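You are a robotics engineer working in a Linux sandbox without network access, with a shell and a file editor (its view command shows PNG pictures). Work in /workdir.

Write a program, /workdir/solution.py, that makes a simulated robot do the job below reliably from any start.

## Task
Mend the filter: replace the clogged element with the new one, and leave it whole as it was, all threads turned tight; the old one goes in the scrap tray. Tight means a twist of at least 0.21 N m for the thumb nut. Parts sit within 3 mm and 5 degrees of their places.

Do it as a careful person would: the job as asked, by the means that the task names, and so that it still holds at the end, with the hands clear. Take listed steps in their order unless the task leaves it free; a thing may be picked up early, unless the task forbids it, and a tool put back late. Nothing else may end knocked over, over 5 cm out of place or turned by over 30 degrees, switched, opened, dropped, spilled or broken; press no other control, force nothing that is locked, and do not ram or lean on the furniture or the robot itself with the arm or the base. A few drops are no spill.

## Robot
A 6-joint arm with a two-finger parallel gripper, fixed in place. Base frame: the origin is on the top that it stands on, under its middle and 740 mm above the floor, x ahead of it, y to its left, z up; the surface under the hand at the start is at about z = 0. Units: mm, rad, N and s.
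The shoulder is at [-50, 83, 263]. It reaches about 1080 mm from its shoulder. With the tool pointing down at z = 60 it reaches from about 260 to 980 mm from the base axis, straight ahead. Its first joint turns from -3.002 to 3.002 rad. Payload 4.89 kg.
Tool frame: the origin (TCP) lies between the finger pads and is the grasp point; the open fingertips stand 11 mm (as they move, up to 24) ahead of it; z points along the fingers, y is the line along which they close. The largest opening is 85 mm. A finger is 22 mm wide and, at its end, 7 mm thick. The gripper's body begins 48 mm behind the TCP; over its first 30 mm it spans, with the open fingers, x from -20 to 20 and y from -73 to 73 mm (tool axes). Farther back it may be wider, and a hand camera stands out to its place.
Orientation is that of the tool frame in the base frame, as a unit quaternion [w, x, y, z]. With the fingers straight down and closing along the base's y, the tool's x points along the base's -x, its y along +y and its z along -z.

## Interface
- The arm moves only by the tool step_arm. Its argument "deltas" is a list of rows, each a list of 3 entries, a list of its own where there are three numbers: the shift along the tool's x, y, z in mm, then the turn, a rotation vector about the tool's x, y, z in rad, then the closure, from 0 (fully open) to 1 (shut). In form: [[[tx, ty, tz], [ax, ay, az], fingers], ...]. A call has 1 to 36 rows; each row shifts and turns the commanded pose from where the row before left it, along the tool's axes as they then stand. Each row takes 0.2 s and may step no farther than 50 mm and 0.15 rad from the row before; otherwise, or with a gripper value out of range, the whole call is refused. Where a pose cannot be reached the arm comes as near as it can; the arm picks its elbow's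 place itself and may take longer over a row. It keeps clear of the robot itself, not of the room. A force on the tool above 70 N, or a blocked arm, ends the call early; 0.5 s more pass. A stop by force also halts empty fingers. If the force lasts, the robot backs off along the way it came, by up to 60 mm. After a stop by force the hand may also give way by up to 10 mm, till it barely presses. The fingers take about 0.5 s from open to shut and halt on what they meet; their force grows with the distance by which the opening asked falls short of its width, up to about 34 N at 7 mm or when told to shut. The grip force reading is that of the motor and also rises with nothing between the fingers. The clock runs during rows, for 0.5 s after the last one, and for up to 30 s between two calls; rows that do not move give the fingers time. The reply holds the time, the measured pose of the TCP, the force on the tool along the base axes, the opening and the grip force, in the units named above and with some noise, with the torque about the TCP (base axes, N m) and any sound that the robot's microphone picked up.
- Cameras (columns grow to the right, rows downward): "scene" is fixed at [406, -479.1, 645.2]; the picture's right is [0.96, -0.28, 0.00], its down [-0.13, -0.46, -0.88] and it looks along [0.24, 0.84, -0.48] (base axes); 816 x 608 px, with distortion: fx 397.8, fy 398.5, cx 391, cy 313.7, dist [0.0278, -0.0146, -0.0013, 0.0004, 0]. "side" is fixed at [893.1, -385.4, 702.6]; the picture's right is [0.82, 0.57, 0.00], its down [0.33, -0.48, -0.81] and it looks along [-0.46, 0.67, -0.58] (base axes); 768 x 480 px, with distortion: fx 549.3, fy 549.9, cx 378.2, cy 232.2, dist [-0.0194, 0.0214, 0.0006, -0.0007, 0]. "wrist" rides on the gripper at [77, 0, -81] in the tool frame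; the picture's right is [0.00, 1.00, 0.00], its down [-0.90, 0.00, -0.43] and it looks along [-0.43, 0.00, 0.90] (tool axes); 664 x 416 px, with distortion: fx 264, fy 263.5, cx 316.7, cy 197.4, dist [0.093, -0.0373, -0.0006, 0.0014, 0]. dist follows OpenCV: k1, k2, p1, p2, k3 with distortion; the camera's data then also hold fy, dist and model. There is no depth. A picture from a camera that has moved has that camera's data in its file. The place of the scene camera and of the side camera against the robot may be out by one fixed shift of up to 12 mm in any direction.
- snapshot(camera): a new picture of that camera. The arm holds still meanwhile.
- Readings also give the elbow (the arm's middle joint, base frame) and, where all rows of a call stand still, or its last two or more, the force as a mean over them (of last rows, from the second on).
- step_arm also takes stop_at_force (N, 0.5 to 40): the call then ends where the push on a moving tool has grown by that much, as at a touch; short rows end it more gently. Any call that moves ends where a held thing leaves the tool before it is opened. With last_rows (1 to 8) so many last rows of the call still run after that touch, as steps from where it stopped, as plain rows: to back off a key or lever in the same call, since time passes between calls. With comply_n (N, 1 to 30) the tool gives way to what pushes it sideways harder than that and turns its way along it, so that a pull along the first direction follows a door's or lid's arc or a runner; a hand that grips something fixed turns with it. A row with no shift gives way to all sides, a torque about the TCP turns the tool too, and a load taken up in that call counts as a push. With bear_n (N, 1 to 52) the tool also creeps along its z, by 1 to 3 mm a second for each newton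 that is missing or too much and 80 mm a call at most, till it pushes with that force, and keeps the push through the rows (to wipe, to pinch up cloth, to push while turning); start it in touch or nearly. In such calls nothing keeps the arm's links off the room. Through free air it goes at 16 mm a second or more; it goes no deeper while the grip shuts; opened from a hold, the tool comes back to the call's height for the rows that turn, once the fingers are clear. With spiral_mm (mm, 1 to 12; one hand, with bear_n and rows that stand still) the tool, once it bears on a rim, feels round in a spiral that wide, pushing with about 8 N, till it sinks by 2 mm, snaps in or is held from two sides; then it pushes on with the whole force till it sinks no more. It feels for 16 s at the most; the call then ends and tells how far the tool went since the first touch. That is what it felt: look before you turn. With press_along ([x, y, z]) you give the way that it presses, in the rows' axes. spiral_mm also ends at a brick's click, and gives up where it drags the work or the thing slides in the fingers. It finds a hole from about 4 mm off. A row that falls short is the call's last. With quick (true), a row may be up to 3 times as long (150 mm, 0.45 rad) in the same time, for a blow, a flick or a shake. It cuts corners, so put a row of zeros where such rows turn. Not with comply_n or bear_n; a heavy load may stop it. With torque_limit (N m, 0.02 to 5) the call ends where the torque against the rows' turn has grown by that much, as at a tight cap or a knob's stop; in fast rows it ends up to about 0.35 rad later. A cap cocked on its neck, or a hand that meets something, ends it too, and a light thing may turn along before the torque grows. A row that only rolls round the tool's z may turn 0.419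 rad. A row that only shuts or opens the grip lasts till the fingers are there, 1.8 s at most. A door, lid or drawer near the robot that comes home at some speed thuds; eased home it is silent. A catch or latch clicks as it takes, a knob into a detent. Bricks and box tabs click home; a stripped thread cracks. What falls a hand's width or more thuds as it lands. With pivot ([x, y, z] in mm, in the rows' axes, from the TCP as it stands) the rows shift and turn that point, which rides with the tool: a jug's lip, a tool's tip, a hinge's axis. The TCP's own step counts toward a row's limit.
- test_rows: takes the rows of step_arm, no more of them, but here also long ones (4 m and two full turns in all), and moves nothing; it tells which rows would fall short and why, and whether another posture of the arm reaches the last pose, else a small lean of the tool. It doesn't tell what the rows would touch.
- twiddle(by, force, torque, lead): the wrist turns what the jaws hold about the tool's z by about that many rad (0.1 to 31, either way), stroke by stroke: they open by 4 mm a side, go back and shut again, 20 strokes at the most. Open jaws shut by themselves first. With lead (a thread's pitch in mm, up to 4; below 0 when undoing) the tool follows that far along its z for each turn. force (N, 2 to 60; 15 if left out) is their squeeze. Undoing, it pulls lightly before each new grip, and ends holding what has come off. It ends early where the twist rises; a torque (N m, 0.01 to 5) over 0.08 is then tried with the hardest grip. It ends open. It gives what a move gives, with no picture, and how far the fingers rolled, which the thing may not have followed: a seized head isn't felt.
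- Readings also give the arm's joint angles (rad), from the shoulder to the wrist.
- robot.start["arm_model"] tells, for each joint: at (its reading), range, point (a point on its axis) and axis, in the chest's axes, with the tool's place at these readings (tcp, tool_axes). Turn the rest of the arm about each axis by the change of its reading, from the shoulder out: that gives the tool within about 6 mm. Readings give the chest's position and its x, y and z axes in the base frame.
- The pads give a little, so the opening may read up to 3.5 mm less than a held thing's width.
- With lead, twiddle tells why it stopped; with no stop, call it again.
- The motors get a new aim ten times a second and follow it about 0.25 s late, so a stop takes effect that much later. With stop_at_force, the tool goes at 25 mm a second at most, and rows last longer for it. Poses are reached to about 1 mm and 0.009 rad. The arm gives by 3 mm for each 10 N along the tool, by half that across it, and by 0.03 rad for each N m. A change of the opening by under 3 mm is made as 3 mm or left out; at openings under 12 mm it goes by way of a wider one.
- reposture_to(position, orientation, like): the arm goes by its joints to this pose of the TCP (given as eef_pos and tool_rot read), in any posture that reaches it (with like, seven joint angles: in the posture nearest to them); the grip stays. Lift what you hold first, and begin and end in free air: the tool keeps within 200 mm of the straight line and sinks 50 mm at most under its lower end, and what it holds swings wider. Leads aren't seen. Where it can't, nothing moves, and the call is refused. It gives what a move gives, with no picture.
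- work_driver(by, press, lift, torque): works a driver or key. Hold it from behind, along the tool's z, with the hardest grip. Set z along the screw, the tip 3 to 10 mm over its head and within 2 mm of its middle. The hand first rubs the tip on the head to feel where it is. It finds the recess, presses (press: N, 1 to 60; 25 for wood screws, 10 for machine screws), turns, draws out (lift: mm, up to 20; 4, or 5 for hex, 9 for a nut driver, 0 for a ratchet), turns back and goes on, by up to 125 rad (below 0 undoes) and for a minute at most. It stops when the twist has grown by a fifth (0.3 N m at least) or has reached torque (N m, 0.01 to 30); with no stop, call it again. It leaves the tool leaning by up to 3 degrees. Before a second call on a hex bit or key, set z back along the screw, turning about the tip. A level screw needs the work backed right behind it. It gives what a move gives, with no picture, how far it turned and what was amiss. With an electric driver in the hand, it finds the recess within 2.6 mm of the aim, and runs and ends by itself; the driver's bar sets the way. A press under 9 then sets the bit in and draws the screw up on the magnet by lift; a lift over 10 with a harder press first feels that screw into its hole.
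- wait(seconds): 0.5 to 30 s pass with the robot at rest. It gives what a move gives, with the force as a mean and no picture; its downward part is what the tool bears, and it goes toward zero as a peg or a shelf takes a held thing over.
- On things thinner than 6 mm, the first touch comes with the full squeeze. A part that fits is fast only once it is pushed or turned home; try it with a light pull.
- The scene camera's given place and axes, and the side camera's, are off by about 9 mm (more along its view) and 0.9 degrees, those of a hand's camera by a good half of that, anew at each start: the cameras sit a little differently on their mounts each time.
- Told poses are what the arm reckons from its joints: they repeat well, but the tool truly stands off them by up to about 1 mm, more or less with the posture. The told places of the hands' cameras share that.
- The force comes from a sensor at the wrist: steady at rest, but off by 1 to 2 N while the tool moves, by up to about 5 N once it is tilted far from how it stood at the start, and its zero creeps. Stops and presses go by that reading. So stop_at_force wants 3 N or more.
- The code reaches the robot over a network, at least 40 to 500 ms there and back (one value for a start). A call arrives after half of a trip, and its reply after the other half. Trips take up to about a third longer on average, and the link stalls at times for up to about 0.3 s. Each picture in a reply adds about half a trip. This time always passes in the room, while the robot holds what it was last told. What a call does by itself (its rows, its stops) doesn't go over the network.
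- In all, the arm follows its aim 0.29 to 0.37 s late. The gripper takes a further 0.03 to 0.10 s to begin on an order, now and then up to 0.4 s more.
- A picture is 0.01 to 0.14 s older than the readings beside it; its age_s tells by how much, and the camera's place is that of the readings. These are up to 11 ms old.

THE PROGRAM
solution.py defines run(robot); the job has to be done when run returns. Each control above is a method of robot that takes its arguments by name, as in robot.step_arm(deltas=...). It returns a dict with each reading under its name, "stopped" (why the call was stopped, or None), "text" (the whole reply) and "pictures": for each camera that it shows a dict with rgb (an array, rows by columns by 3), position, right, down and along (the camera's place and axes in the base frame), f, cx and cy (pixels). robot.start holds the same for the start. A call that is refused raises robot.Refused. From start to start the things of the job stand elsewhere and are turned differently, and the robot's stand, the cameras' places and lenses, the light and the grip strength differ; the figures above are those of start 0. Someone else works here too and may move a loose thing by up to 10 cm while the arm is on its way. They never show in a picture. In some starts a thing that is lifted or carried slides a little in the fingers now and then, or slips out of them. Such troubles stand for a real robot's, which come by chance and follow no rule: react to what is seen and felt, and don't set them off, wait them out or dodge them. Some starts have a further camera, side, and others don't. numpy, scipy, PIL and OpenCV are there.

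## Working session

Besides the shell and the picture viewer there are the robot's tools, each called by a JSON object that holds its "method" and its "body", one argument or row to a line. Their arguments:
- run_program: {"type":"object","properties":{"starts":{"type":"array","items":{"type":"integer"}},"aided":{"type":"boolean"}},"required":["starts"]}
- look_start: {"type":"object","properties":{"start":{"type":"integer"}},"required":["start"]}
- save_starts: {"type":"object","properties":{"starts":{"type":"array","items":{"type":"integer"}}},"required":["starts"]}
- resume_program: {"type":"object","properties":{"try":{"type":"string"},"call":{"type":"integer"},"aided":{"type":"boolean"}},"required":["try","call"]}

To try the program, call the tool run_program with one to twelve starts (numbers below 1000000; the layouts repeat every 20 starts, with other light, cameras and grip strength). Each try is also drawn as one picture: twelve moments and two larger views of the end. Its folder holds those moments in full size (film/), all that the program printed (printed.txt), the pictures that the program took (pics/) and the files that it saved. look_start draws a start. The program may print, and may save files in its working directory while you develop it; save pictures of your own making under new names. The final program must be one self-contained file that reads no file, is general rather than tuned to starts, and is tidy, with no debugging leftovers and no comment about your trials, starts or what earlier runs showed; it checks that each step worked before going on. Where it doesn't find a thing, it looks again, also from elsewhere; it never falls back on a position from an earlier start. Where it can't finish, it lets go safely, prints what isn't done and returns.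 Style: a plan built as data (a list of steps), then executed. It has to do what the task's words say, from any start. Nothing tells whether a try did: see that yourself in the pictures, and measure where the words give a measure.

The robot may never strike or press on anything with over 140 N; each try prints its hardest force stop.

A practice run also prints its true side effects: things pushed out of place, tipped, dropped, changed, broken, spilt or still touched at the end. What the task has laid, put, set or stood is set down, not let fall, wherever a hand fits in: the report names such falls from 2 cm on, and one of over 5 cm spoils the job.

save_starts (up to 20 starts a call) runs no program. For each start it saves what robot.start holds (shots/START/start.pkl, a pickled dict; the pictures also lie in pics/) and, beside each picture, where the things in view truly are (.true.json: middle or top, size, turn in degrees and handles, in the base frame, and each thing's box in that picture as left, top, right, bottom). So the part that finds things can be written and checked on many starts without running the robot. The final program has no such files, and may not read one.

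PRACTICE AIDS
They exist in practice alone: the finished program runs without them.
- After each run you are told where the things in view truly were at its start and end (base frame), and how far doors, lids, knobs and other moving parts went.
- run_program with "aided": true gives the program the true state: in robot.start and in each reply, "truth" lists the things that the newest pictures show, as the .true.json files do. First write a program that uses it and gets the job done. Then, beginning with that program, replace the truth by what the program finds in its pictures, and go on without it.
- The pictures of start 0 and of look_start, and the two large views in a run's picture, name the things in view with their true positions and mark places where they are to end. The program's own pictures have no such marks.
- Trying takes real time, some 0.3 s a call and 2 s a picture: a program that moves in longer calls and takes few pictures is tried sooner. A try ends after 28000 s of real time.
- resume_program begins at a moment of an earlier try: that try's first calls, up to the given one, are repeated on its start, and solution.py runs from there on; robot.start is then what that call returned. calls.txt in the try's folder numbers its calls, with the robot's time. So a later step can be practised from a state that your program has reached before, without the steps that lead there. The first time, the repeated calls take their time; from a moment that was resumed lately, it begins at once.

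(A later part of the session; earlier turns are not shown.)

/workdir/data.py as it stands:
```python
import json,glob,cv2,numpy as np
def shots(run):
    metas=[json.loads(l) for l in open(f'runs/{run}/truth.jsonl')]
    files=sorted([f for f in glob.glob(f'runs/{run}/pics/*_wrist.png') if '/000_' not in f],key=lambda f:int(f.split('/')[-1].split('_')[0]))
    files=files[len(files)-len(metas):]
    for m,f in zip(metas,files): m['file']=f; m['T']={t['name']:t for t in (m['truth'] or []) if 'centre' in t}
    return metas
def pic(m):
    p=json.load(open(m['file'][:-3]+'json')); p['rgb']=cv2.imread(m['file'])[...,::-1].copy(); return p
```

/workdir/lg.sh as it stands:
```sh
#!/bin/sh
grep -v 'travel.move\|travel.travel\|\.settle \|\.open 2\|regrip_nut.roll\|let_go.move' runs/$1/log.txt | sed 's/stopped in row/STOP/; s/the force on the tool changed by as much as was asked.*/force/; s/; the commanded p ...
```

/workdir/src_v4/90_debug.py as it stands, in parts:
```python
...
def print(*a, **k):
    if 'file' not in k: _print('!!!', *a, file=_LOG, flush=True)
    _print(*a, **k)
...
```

```bash
cd /workdir; ./lg.sh 038_start261 210 | sed -n '/INJECTED DROP clogged/,$p' | grep "edge_away\|examine \|best_grip\|close_on\|reposition.move\|lower\|!!!" | cut -c1-210 | head -24; python3 - <<'E'
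from data import *
last=None
for m in shots('038_start261'):
    if m['n']>215 and 'examine' in m['who']:
        s=[(k,t['centre'],t['tilt'],t['yaw']) for k,t in m['T'].items() if k in('clogged element','scrap tray')]
        if s!=last: print(m['n'],s)
        last=s
E
```

```text
!!! INJECTED DROP clogged element at 91
!!! Setback: the clogged element slipped out of the fingers; trying again.
       examine ['clogged element', ([762.41, 166.36]), 0.0] -> (([750.35, 165.92]), 4.0, False, (-0.026950601665892027))
       best_grip ['clogged element'] -> Grip(place=([750.35, 165.92]), low=12.4, width=42.0, yaw=(-0.026950601665892027), lean=(0.0))
226 t 400.4 scrap.take.pick_up.reposition.close_on.feel 16 {'saf': 5.0} p [750.2, 165.7, 47.7] F [0.4, 1.3, 2.4] Tz 0.02 w 64.4 j6 0.068 ff 0.2 STOP 16: force
227 t 401.5 scrap.take.pick_up.reposition.close_on.edge_away.move 1  p [750.0, 165.6, 51.3] F [-0.5, 1.1, 1.0] Tz -0.03 w 64.4 j6 0.068 ff 0.1 
228 t 404.5 scrap.take.pick_up.reposition.close_on.edge_away 11 {'saf': 6.0} p [749.2, 124.4, 51.7] F [-0.1, 1.0, 1.4] Tz 0.0 w 64.4 j6 0.009 ff 0.3 
229 t 406.2 scrap.take.pick_up.reposition.close_on.move 4  p [749.1, 124.4, 114.7] F [-0.3, 0.4, 0.1] Tz -0.01 w 64.4 j6 0.009 ff 0.1 
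!!! Setback: the hand met something on its way down to the clogged element; trying again.
       examine ['clogged element', ([746.61, 141.56]), 0.0] -> (([746.  , 141.84]), 4.0, False, (-0.013673455222304787))
       best_grip ['clogged element'] -> Grip(place=([746.  , 141.84]), low=12.4, width=42.0, yaw=(-0.013673455222304787), lean=(0.0))
245 t 428.9 scrap.take.pick_up.reposition.close_on.feel 16 {'saf': 5.0} p [745.9, 142.0, 35.0] F [0.6, 0.3, 1.4] Tz 0.0 w 64.4 j6 0.023 ff 0.2 
246 t 441.2 scrap.take.pick_up.reposition.close_on.grasp 7  p [746.0, 142.4, 35.1] F [-0.19, 0.64, 1.27] Tz 0.0 w 44.0 j6 0.024 ff 40.7 
247 t 444.5 scrap.take.pick_up.reposition.move 12  p [745.7, 142.0, 209.6] F [0.2, 0.9, -1.0] Tz -0.01 w 44.0 j6 0.023 ff 40.4 
248 t 447.9 scrap.take.pick_up.reposition.move 13  p [535.8, -83.2, 209.6] F [0.2, 1.0, -0.2] Tz 0.0 w 44.0 j6 -0.454 ff 40.7 
249 t 456.1 scrap.take.pick_up.reposition.lower.feel 35 {'saf': 5.0} p [536.7, -84.3, 43.1] F [-0.9, -0.3, 3.6] Tz 0.08 w 44.0 j6 -0.464 ff 41.6 STOP 35: force
       examine ['clogged element', ([537.42, -85.64]), 0.0] -> (([536.35, -80.4 ]), 4.0, False, (0.010946987276661657))
265 t 481.6 scrap.take.pick_up.reposition.close_on.feel 18 {'saf': 5.0} p [550.0, -80.9, 32.8] F [2.1, 2.8, -0.3] Tz 0.45 w 64.4 j6 -0.188 ff 0.1 STOP 18: force
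266 t 482.6 scrap.take.pick_up.reposition.close_on.edge_away.move 1  p [549.3, -80.7, 37.2] F [1.5, 2.8, -2.3] Tz 0.42 w 64.4 j6 -0.187 ff 0.0 
267 t 485.7 scrap.take.pick_up.reposition.close_on.edge_away 11 {'saf': 6.0} p [550.4, -122.0, 37.1] F [2.5, 3.5, -2.0] Tz 0.43 w 64.4 j6 -0.222 ff 0.9 
268 t 487.4 scrap.take.pick_up.reposition.close_on.move 4  p [550.2, -122.1, 115.4] F [2.6, 3.4, -2.7] Tz 0.47 w 64.4 j6 -0.222 ff 0.2 
!!! Setback: the hand met something on its way down to the clogged element; trying again.
       examine ['clogged element', ([ 534.62, -113.84]), 0.0] -> (([ 533.56, -110.59]), 4.0, False, (-0.25009847433459065))
       best_grip ['clogged element'] -> Grip(place=([ 533.56, -110.59]), low=12.4, width=42.0, yaw=(-0.25009847433459065), lean=(0.0))
220 [('clogged element', [747.0, 166.0, 25.0], 90, -91.0), ('scrap tray', [726.0, 180.0, 15.0], 0, -173.0)]
240 [('clogged element', [746.0, 142.0, 25.0], 90, -91.0), ('scrap tray', [727.0, 164.0, 15.0], 0, -179.0)]
260 [('clogged element', [536.0, -83.0, 29.0], 90, -90.0), ('scrap tray', [519.0, -55.0, 24.0], 10, -180.0)]
288 [('clogged element', [533.0, -111.0, 25.0], 90, -98.0), ('scrap tray', [519.0, -82.0, 15.0], 0, 172.0)]
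308 [('clogged element', [704.0, 32.0, 25.0], 90, -91.0), ('scrap tray', [680.0, 6.0, 15.0], 0, 179.0)]
330 [('clogged element', [700.0, -26.0, 25.0], 90, -90.0), ('scrap tray', [676.0, -52.0, 15.0], 0, -180.0)]
347 [('clogged element', [701.0, -25.0, 28.0], 180, -145.0), ('scrap tray', [711.0, -51.0, 65.0], 90, -63.0)]
```

```bash
cd /workdir && wc -l src/*.py && cat src/10_head.py
```

```text
  122 src/10_head.py
  282 src/20_vision.py
  136 src/30_arm.py
  581 src/40_job.py
   62 src/90_debug.py
   35 src/x_drop.py
   42 src/x_inject.py
   38 src/x_reach.py
   16 src/x_resume.py
   13 src/x_twist.py
 1327 total
"""Replace the clogged element of a bolted-down filter.

The filter is a stack of round parts on an upright stud. The program finds it with the wrist camera,
takes it apart, puts the old element in the scrap tray and builds it up again round the new one.
Lengths are in mm, angles in rad; heights are measured from the bench.
"""
from dataclasses import dataclass, replace

import cv2
import numpy as np
from scipy import ndimage
from scipy.optimize import least_squares, minimize
from scipy.spatial.transform import Rotation


@dataclass(frozen=True)
class Part:
    name: str
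    colour: str
    radius: float
    rim: float      # radius of its top face
    height: float
    seat: float     # height of its foot when it has been slid down the stud
    grip: float     # height of the TCP over its foot when it is held
    step: float = 0.0   # radius of the step in its underside; 0 if its ends are alike


NUT = Part("thumb nut", "gold", 16.0, 15.2, 17.0, 128.5, 26.5, step=9.7)
COLLAR = Part("sealing collar", "orange", 13.0, 12.5, 9.0, 112.0, 26.3)
HOUSING = Part("filter housing", "blue", 29.0, 28.5, 78.0, 34.0, 71.0, step=23.5)
MAGNET = Part("magnet ring", "black", 16.0, 15.6, 12.0, 90.0, 26.3)
OLD = Part("clogged element", "white", 21.0, 20.5, 50.0, 40.0, 53.0)
NEW = Part("new element", "white", 21.0, 20.5, 50.0, 40.0, 53.0)
SHINY = (NUT, COLLAR, OLD, NEW)

PLAN = [
    ("survey", NUT),
    ("gauge", NUT),
    ("unscrew", NUT),
    ("park", NUT),
    ("park", COLLAR),
    ("park", HOUSING),
    ("park", MAGNET),
    ("scrap", OLD),
    ("fit", NEW),
    ("fit", MAGNET),
    ("fit", HOUSING),
    ("fit", COLLAR),
    ("fit", NUT),
    ("screw_down", NUT),
    ("tighten", NUT),
    ("inspect", NUT),
]

HOLE = 5.1                  # radius of the hole in every part
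BASE_TOP = 34.0
STUD_TOP = 133.5
THREAD = 8.0                # the nut's way from the start of the thread to the collar
LEAD = 1.25 / (2 * np.pi)   # the nut's way for each rad
NUT_TOP = NUT.seat - THREAD + NUT.height
TIGHT = 0.21                # N m
TRAY_FLOOR, TRAY_RIM, TRAY_SIZE = 4.0, 30.0, (130.0, 100.0)

FULL_OPENING = 85.3
CAMERA = np.array([77.0, 0.0, -81.0])
HALF_PAD = 11.0
REACH = (195.0, 1070.0)     # from the base axis, with the hand leaning as LEANS says
LEANS = {195: 0.85, 220: 0.68, 250: 0.5, 310: 0.3, 365: 0.0, 950: 0.0, 1070: -0.58}
QUARTER_TURN = (0.96, -0.61)    # the hand's lean before and after it
TURNING_REACH = (540.0, 710.0)  # where the arm reaches both of these leans
WRIST_END = 3.05
STROKE = 2.7                # the wrist rolls between minus and plus this angle
HOVER = 185.0               # a TCP height at which the empty hand clears the filter
SURVEY_HEIGHT = 400.0
SURVEY_POINTS = [(440, 80), (260, -40), (260, 220), (580, 280), (760, 100), (600, -90)]
TRIES = 8


class Trouble(Exception):
    """A step cannot be done."""


class Setback(Exception):
    """An attempt failed in a way that another attempt may mend."""


def at(xy, z):
    """Points in space from places on the bench and a height."""
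    xy = np.asarray(xy, float)
    return np.concatenate([xy, np.broadcast_to(z, xy.shape[:-1])[..., None]], -1)


def apart(a, b):
    return np.linalg.norm(np.asarray(a) - b, axis=-1)


def compass(count):
    angles = np.arange(count) * 2 * np.pi / count
    return np.stack([np.cos(angles), np.sin(angles)], -1)


def square(centre, reach, cell):
    """A grid of places round a centre."""
    steps = np.arange(-int(reach / cell), int(reach / cell) + 1) * cell
    return np.stack(np.meshgrid(centre[0] + steps, centre[1] + steps, indexing="ij"), -1)


def pointing_down(yaw=0.0, lean=0.0):
    """The tool's axes, turned about the vertical and leant about the line along which the fingers close."""
    return Rotation.from_euler("ZY", [yaw, np.pi + lean]).as_matrix()


def lean_at(place):
    """The lean with which the hand gets down to the bench at a place."""
    return np.interp(np.linalg.norm(place), list(LEANS), list(LEANS.values()))


def fingertips(opening):
    """How far the fingertips stand ahead of the TCP."""
    return np.interp(opening, [30, 42, 58, FULL_OPENING], [24.3, 23.0, 20.0, 11.0])
```

```bash
cd /workdir && cat src/20_vision.py
```

```text
# ---------------------------------------------------------------- seeing

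def colour_masks(rgb):
    """Sort the pixels by colour, with the brown bench as the reference for light and colour cast."""
    logs = np.log(cv2.GaussianBlur(rgb, (0, 0), 0.8) + 6)
    tint = np.dstack([logs[..., 0] - logs[..., 1], logs[..., 2] - logs[..., 1], logs[..., 1]])
    middle = tint[:240, 150:510].reshape(-1, 3)
    brown = middle[(middle[:, 0] - middle[:, 1] > 0.15) & (middle[:, 0] < 0.5)]
    red, blue, light = np.moveaxis(tint - np.median(brown if len(brown) else middle, 0), -1, 0)
    neutral = np.hypot(red + 0.19, blue - 0.22) < 0.17
    masks = {
        "bench": (np.hypot(red, blue) < 0.09) & (light > -1.0) & (light < 0.6),
        "gold": ((blue < -0.15) | (light > 0.6) & (blue < 0.05)) & (red < 0.13),
        "orange": (blue < -0.08) & (red > 0.13 - 0.2 * np.maximum(light - 0.4, 0)),
        "red": (red > 0.25) & (blue > 0.0) | (red > 0.05) & (blue > 0.12),
        "blue": blue - red > 0.7,
        "black": neutral & (light < 0.25),
        "white": neutral & (light > -0.9),
        "dark": light < -1.0,
        "glare": (light > 0.5) | (rgb.max(-1) > 245),
    }
    masks["ground"] = masks["bench"] | masks["red"]
    masks["pleats"] = ndimage.binary_closing(~(masks["ground"] | masks["blue"]), np.ones((5, 5)))
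    return {name: mask.astype(np.float32) for name, mask in masks.items()}


def side_colour(part):
    """The elements are pleated between their end caps; the other parts are of one colour."""
    return "pleats" if part in (OLD, NEW) else part.colour


def peaks(score, grid, spacing, least):
    """The places of the local maxima of a score, best first."""
    cell = apart(grid[0, 0], grid[0, 1])
    found = (score == ndimage.maximum_filter(score, int(spacing / cell))) & (score > least)
    return grid[found][np.argsort(-score[found])]


def convolve(image, kernel):
    return cv2.filter2D(image, -1, kernel.astype(np.float32), borderType=cv2.BORDER_CONSTANT)


def band_mean(image, cell, inner, outer):
    """The mean over a ring round each cell."""
    distance = apart(square((0, 0), outer, cell), 0)
    ring = (distance >= inner) & (distance <= outer)
    return convolve(image, ring / ring.sum())


def circle_response(image, cell, circles):
    """How well the edges round each cell follow circles, given as (radius, weight)."""
    dx = cv2.Sobel(image, cv2.CV_32F, 0, 1) / 8
    dy = cv2.Sobel(image, cv2.CV_32F, 1, 0) / 8
    power = (dx * dx + dy * dy).sum(-1)
    size = 2 * round(2.0 / cell) + 1
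    scale = (cv2.dilate(power, np.ones((size, size), np.uint8)) + power) / 2 + (2.0 * cell) ** 2
    along, across = (dx * dx - dy * dy).sum(-1) / scale, (2 * dx * dy).sum(-1) / scale
    total = 0.0
    for radius, weight in circles:
        grid = square((0, 0), radius + 4, cell)
        ring = np.exp(-0.5 * ((apart(grid, 0) - radius) / max(0.8, cell)) ** 2)
        ring *= weight / ring.sum()
        double = 2 * np.arctan2(grid[..., 1], grid[..., 0])
        total = total + convolve(along, ring * np.cos(double)) + convolve(across, ring * np.sin(double))
    return total


@dataclass
class Circle:
    centre: np.ndarray
    radius: float
    support: float      # the share of the circle along which an edge was seen
    quality: float = 0.0


class View:
    """A wrist picture. `mount` corrects the told camera pose: a shift and a turn in the camera's axes."""

    def __init__(self, picture, mount):
        self.picture = picture
        self.rgb = picture["rgb"].astype(np.float32)
        self.masks = colour_masks(self.rgb)
        self.remount(mount)

    def remount(self, mount):
        axes = np.array([self.picture[key] for key in ("right", "down", "along")]).T
        self.position = np.array(self.picture["position"]) + axes @ mount[:3]
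        self.axes = axes @ Rotation.from_rotvec(mount[3:]).as_matrix()

    @property
    def field(self):
        """The middle and the half width of the part of the bench that is worth searching."""
        return self.position[:2] + (80, 0), 330.0

    def project(self, points):
        lens = self.picture
        local = (np.asarray(points) - self.position) @ self.axes
        x, y = np.moveaxis(local[..., :2] / np.maximum(local[..., 2:], 1.0), -1, 0)
        k1, k2, p1, p2, k3 = lens.get("dist", np.zeros(5))
        r2 = np.minimum(x * x + y * y, 2.5)
        gain = 1 + r2 * (k1 + r2 * (k2 + r2 * k3))
        u = x * gain + 2 * p1 * x * y + p2 * (r2 + 2 * x * x)
        v = y * gain + 2 * p2 * x * y + p1 * (r2 + 2 * y * y)
        return np.stack([lens["cx"] + lens["f"] * u, lens["cy"] + lens.get("fy", lens["f"]) * v], -1)

    def colours(self, points):
        return cv2.remap(self.rgb, self.project(points).astype(np.float32), None, cv2.INTER_CUBIC,
                         borderMode=cv2.BORDER_REPLICATE)

    def shows(self, colour, points):
        """1 where the picture has that colour at a grid of points, else 0."""
        return cv2.remap(self.masks[colour], self.project(points).astype(np.float32), None, cv2.INTER_LINEAR)

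    def pixel_size(self, point):
        return apart(self.position, point) / self.picture["f"]

    def roundness(self, part, z, centre, reach):
        """A grid of places, its spacing, and how well a rim and a hole like the part's show round each at height z."""
        pixel = (self.position[2] - z) / self.picture["f"]
        cell = float(np.clip(0.7 * pixel, 0.5, 1.2))
        grid = square(centre, reach + part.radius + 16, cell)
        image = cv2.GaussianBlur(self.colours(at(grid, z)), (0, 0), 0.8)
        score = circle_response(image, cell, [(part.rim, 0.67), (HOLE, 0.33)])
        return grid, cell, score * (apart(grid, centre) <= reach)

    def tops(self, part, z, centre, reach, ground=None):
        """Places, best first, where the part's top face shows at height z, with the `ground` colour round it."""
        grid, cell, score = self.roundness(part, z, centre, reach)
        face = self.shows(part.colour, at(grid, z))
        if part in SHINY:
            face = np.maximum(face, self.shows("glare", at(grid, z)))
        score *= np.minimum(band_mean(face, cell, HOLE + 2, part.rim - 1) / 0.6, 1)
        if ground:
            around = band_mean(self.shows(ground, at(grid, z)), cell, part.radius + 4, part.radius + 14)
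            score *= np.minimum(around / 0.35, 1)
        return list(peaks(score, grid, part.radius, 0.33))

    def patches(self, part, before):
        """Places, best first, where something like the part covers ground that an earlier view showed bare."""
        cell = 2.0
        grid = square(*self.field, cell)
        points = at(grid, min(part.radius, part.height))
        colour = self.shows(side_colour(part), points) * before.shows("ground", points)
        size = np.sqrt(2 * part.radius * part.height / np.pi)
        extent = np.hypot(part.radius, part.height / 2)
        score = band_mean(colour, cell, 0, size) - band_mean(colour, cell, extent + 5, extent + 15)
        return list(peaks(score, grid, 2 * extent, 0.35))

    def overlap(self, part, place, angle):
        """How well the outline of the part, lying on its side in this direction, matches its colour."""
        axis = np.array([np.cos(angle), np.sin(angle), 0.0])
        ring = compass(16) @ np.array([[-axis[1], axis[0], 0.0], [0.0, 0.0, 1.0]])
        middle = at(place, part.radius)
        corner = np.round(self.project(middle)).astype(int) - 90
        colour = cv2.getRectSubPix(self.masks[side_colour(part)], (181, 181), tuple(map(float, corner + 90)))
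        filled = []
        for margin in (0.0, 5.0):
            ends = [middle + ring * (part.radius + margin) + axis * side * (part.height / 2 + margin) for side in (-1, 1)]
            outline = cv2.convexHull(np.round((self.project(np.concatenate(ends)) - corner) * 16).astype(np.int32))
            filled.append(cv2.fillConvexPoly(np.zeros((181, 181), np.uint8), outline, 1, shift=4) > 0)
        return colour[filled[0]].mean() - colour[filled[1] & ~filled[0]].mean()

    def circle(self, centre, z, radius, band):
        """Fit a level circle to the strongest edges within a band round a guess."""
        rays = compass(90)
        pixel = self.pixel_size(at(centre, z))
        radii = np.arange(radius - band - pixel, radius + band + pixel, pixel / 4)
        profiles = self.colours(at(centre + rays[:, None] * radii[None, :, None], z))
        slope = np.linalg.norm(ndimage.gaussian_filter1d(profiles, 2.5, axis=1, order=1, mode="nearest"), axis=-1)
        best = slope[:, 3:-3].argmax(1) + 3
        before, peak, after = (slope[np.arange(len(rays)), best + i] for i in (-1, 0, 1))
        seen = (peak >= before) & (peak >= after) & (peak > 0.5)
        edge = radii[best] + seen * pixel / 8 * (before - after) / np.minimum(before - 2 * peak + after, -1e-6)
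        design = np.c_[rays, np.ones(len(rays))]
        fit = np.array([0.0, 0.0, np.median(edge)])
        for spread in (3, 2, 1, 1, 0.6, 0.6, 0.6):
            weight = seen / (1 + ((edge - design @ fit) / (spread * pixel)) ** 2) + 1e-5
            fit = np.linalg.lstsq(design * weight[:, None], edge * weight, rcond=None)[0]
        support = np.mean(seen & (abs(edge - design @ fit) < max(0.8 * pixel, 0.5)))
        return Circle(centre + fit[:2], fit[2], support)

    def measure(self, part, z, guess, reach, tolerance=0.12, least=0.09):
        """The part's top face near a guess, by its shape alone, since it may be in shadow; None if it isn't there."""
        grid, _, score = self.roundness(part, z, guess, reach)
        rims = []
        for place in peaks(score, grid, 6.0, least)[:3]:
            rim = self.circle(self.circle(place, z, part.rim, 2.0).centre, z, part.rim, 2.0)
            rim.quality = rim.support * score.flat[apart(grid, place).argmin()]
            if rim.quality > least and rim.support > 0.35 and abs(rim.radius / part.rim - 1) < tolerance:
                rims.append(rim)
        if not rims:
            return None
        rim = max(rims, key=lambda rim: rim.quality)
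        hole = self.circle(rim.centre, z, HOLE, 1.0)
        if hole.support > 0.5 and apart(hole.centre, rim.centre) < 1.5:
            rim.centre = (rim.centre + hole.centre) / 2
        return rim

    def measure_among(self, part, heights, guess, reach, **options):
        """The part's top face and the one of several heights at which it fits best; (None, None) if it isn't there."""
        tops = [(top, z) for z in heights for top in [self.measure(part, z, guess, reach, **options)] if top]
        return max(tops, key=lambda pair: pair[0].quality - abs(pair[0].radius / part.rim - 1), default=(None, None))

    def shows_end(self, top, z):
        """Whether a circle seen from above is the end of a part: a clear rim with a clear hole in it."""
        return top.support + self.circle(top.centre, z, HOLE, 2.0).support > 1.3

    def upside_down(self, part, place, z):
        """Whether the step in a part's underside shows, as a dark ring."""
        radii = part.step + np.array([-3.0, 0.0, 3.0])
        rings = self.colours(at(place + radii[:, None, None] * compass(48), z))
        inner, ring, outer = np.log(np.maximum(rings, 0) + 6).mean((1, 2))
        return part.step > 0 and ring - (inner + outer) / 2 < -0.07

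    def element(self, place, foot):
        """Which element stands at a place, by the shade of its pleats."""
        facing = (self.position[:2] - place) / apart(self.position[:2], place)
        pleats = at(np.tile(place + facing * NEW.rim, (20, 1)), foot + np.linspace(0.3, 0.8, 20) * NEW.height)
        return OLD if self.shows("dark", pleats[None]).mean() > 0.5 else NEW

    def floor(self, part, place):
        """The height of what a part rests on: the tray or the bench."""
        around = at(place + compass(24) * (part.radius + 10), TRAY_FLOOR)
        return TRAY_FLOOR if self.shows("red", around[None]).mean() > 0.4 else 0.0

    def tray(self):
        """The middle of the scrap tray, if most of it shows; else None."""
        cell = 2.0
        grid = square(self.field[0], 450, cell)
        red = (self.shows("red", at(grid, TRAY_RIM)) > 0.5).astype(np.uint8)
        red = cv2.morphologyEx(red, cv2.MORPH_CLOSE, np.ones((5, 5), np.uint8))
        outlines = cv2.findContours(red, cv2.RETR_EXTERNAL, cv2.CHAIN_APPROX_SIMPLE)[0]
        for outline in sorted(outlines, key=cv2.contourArea, reverse=True)[:3]:
            corners = grid[0, 0] + cv2.boxPoints(cv2.minAreaRect(outline))[:, ::-1] * cell
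            ratios = np.sort(apart(corners[1:3], corners[:2]))[::-1] / TRAY_SIZE
            if np.all((ratios > 0.85) & (ratios < 1.3)):
                return corners.mean(0)
        return None


def any_shows(views, colour, points):
    """1 at each of a list of points where any of the views has that colour, else 0."""
    return np.max([view.shows(colour, points[None])[0] for view in views], axis=0)


def fit_lying(views, part, guess):
    """The (place, direction, match) of a part that lies on its side near a guess."""
    def mismatch(pose):
        return -np.mean([view.overlap(part, pose[:2], pose[2]) for view in views])

    starts = [np.r_[place, angle] for place in square(guess, 8, 4.0).reshape(-1, 2)
              for angle in np.arange(12) * np.pi / 12]
    start = min(starts, key=mismatch)
    best = minimize(mismatch, start, method="Nelder-Mead",
                    options={"initial_simplex": start + np.vstack([np.zeros(3), np.diag([3, 3, 0.2])]), "maxfev": 150})
    return best.x[:2], (best.x[2] + np.pi / 2) % np.pi - np.pi / 2, -best.fun


def calibrate(views, centre, mount):
    """Solve for the camera's mount and the filter's axis from views of the tight nut: (mount, axis, views used)."""
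    sightings = []
    for view in views:
        view.remount(mount)
        top = view.measure(NUT, NUT_TOP, centre, 25.0, tolerance=0.2)
        if top is not None:
            overhead = apart(view.position[:2], centre) < 30
            spread = top.radius / (view.position[2] - NUT_TOP) if overhead else None
            sightings.append((view, view.project(at(top.centre, NUT_TOP)), spread))

    def errors(unknown):
        terms = [unknown[:3] / 5.0, unknown[3:6] / 0.008]
        for view, pixel, spread in sightings:
            view.remount(unknown[:6])
            terms.append((view.project(at(unknown[6:], NUT_TOP)) - pixel) / 0.3)
            if spread:
                terms.append([(spread * (view.position[2] - NUT_TOP) - NUT.rim) / 0.4])
        return np.concatenate(terms)

    best = least_squares(errors, np.r_[mount, centre], x_scale=[1, 1, 1, 0.005, 0.005, 0.005, 1, 1],
                         loss="soft_l1", f_scale=3.0).x
    return best[:6], best[6:], len(sightings)
```

```bash
cd /workdir && cat src/30_arm.py
```

```text
# ---------------------------------------------------------------- moving

class Arm:
    """Moves in the base frame, keeping track of the commanded pose and of what the fingers hold."""

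    STILL = (np.zeros(3), np.zeros(3))

    def __init__(self, robot):
        self.robot = robot
        self.reading = robot.start
        self.aim, self.axes = self.position, self.measured_axes
        self.opening = FULL_OPENING
        self.held = None
        self.held_width = 0.0

    @property
    def position(self):
        return np.array(self.reading["eef_pos"], float)

    @property
    def measured_axes(self):
        return Rotation.from_quat(np.roll(self.reading["tool_rot"], -1)).as_matrix()

    @property
    def yaw(self):
        return np.arctan2(-self.axes[0, 1], self.axes[1, 1])

    @property
    def twist(self):
        """The torque with which the fingers tighten a right-hand thread below them."""
        return self.reading["ft_torque"][2]

    @property
    def wrist(self):
        return self.reading["joint angles"][-1]

    @property
    def width(self):
        return self.reading["gripper_width"]

    def send(self, rows, **options):
        """Run rows of (shift, turn) or (shift, turn, opening); True if something stopped them."""
        for first in range(0, len(rows), 36):
            deltas = []
            for shift, turn, *opening in rows[first:first + 36]:
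                self.opening = opening[0] if opening else self.opening
                closure = float(np.clip(1 - self.opening / FULL_OPENING, 0, 1))
                deltas.append([[float(x) for x in shift], [float(x) for x in turn], closure])
                self.aim = self.aim + self.axes @ shift
                self.axes = self.axes @ Rotation.from_rotvec(turn).as_matrix()
            self.reading = self.robot.step_arm(deltas=deltas, **options)
            stopped = bool(self.reading["stopped"]) or "out of reach" in self.reading["text"]
            if stopped and "row's line" in self.reading["text"]:
                self.aim = np.r_[self.aim[:2], self.position[2]]
            elif stopped:
                self.aim, self.axes = self.position, self.measured_axes
            if self.held and self.width < self.held_width - 6:
                lost = self.held
                self.open(self.held_width + 14)
                raise Setback(f"the {lost.name} slipped out of the fingers")
            if stopped:
                return True
        return False

    def rows_to(self, target, axes, step):
        turn = Rotation.from_matrix(self.axes.T @ axes).as_rotvec()
        if abs(turn[2]) > 1.5 and abs(self.wrist + turn[2]) > WRIST_END:
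            turn *= 1 - 2 * np.pi / np.linalg.norm(turn)
        count = int(max(1, np.ceil(apart(target, self.aim) / step), np.ceil(np.linalg.norm(turn) / 0.14)))
        shift = (np.asarray(target) - self.aim) / count
        poses = [self.axes @ Rotation.from_rotvec(turn * i / count).as_matrix() for i in range(count)]
        return [(pose.T @ shift, turn / count) for pose in poses]

    def move(self, target, axes=None, step=40.0, rest=0):
        """A straight move through free air."""
        rows = self.rows_to(target, self.axes if axes is None else axes, step)
        if self.send(rows + [self.STILL] * rest):
            raise Setback("the arm was stopped on its way")

    def move_z(self, z, step=40.0):
        self.move(at(self.aim[:2], z), step=step)

    def travel(self, target, axes, height, rest=0):
        """Up to a height that clears everything, across, and down to the target; gently with a load."""
        step = 25.0 if self.held else 40.0
        if apart(target[:2], self.aim[:2]) > 3 or not np.allclose(axes, self.axes, atol=0.05):
            if self.aim[2] < height - 3:
                self.move_z(height, step)
            if target[2] < height - 3:
                self.move(at(target[:2], height), axes, step)
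        self.move(target, axes, step, rest)

    def feel(self, z, force, step):
        """Move up or down to height z, or until a touch; True at a touch."""
        return self.send(self.rows_to(at(self.aim[:2], z), self.axes, step), stop_at_force=force)

    def lower(self, z, beyond):
        """Go down to a touch expected at height z, slowly at the end; the height of the touch, or None."""
        if self.aim[2] > z + 8 and self.feel(z + 7, 5.0, 5.0) or self.feel(z - beyond, 4.0, 1.2):
            return self.position[2]
        return None

    def settle(self, target, axes, within=1.0):
        """Correct the pose until the readings agree with the target."""
        for _ in range(4):
            shift = target - self.position
            turn = Rotation.from_matrix(self.measured_axes.T @ axes).as_rotvec()
            askew = np.linalg.norm(turn) > 0.008
            if np.linalg.norm(shift[:2]) < within and abs(shift[2]) < 1.2 and not askew:
                break
            if np.linalg.norm(shift) > 15 or np.linalg.norm(turn) > 0.1:
                raise Setback("the arm cannot take the pose")
            self.send([(self.measured_axes.T @ shift, turn * askew)])
        self.aim, self.axes = np.array(target, float), axes

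    def roll(self, angle, step=0.41, **options):
        """Roll round the tool's z; a positive angle tightens. True if the torque stopped it."""
        count = int(max(1, np.ceil(abs(angle) / step)))
        return self.send([(np.zeros(3), np.array([0, 0, angle / count]))] * count, **options)

    def open(self, opening):
        self.held = None
        self.send([(*self.STILL, min(opening, FULL_OPENING)), self.STILL])

    def shut(self):
        self.send([(*self.STILL, 0.0)])

    def grasp(self, part, width):
        """Close in small steps, so that a fixed part isn't jolted, and check the width."""
        openings = [width + 4.0 - 3.2 * i for i in range(4)] + [0.0]
        self.send([(*self.STILL, opening) for opening in openings] + [self.STILL] * 2)
        if abs(self.width - width) > 0.3 * width:
            self.open(max(self.width, width) + 12)
            raise Setback(f"the fingers missed the {part.name}")
        self.held, self.held_width = part, self.width
```

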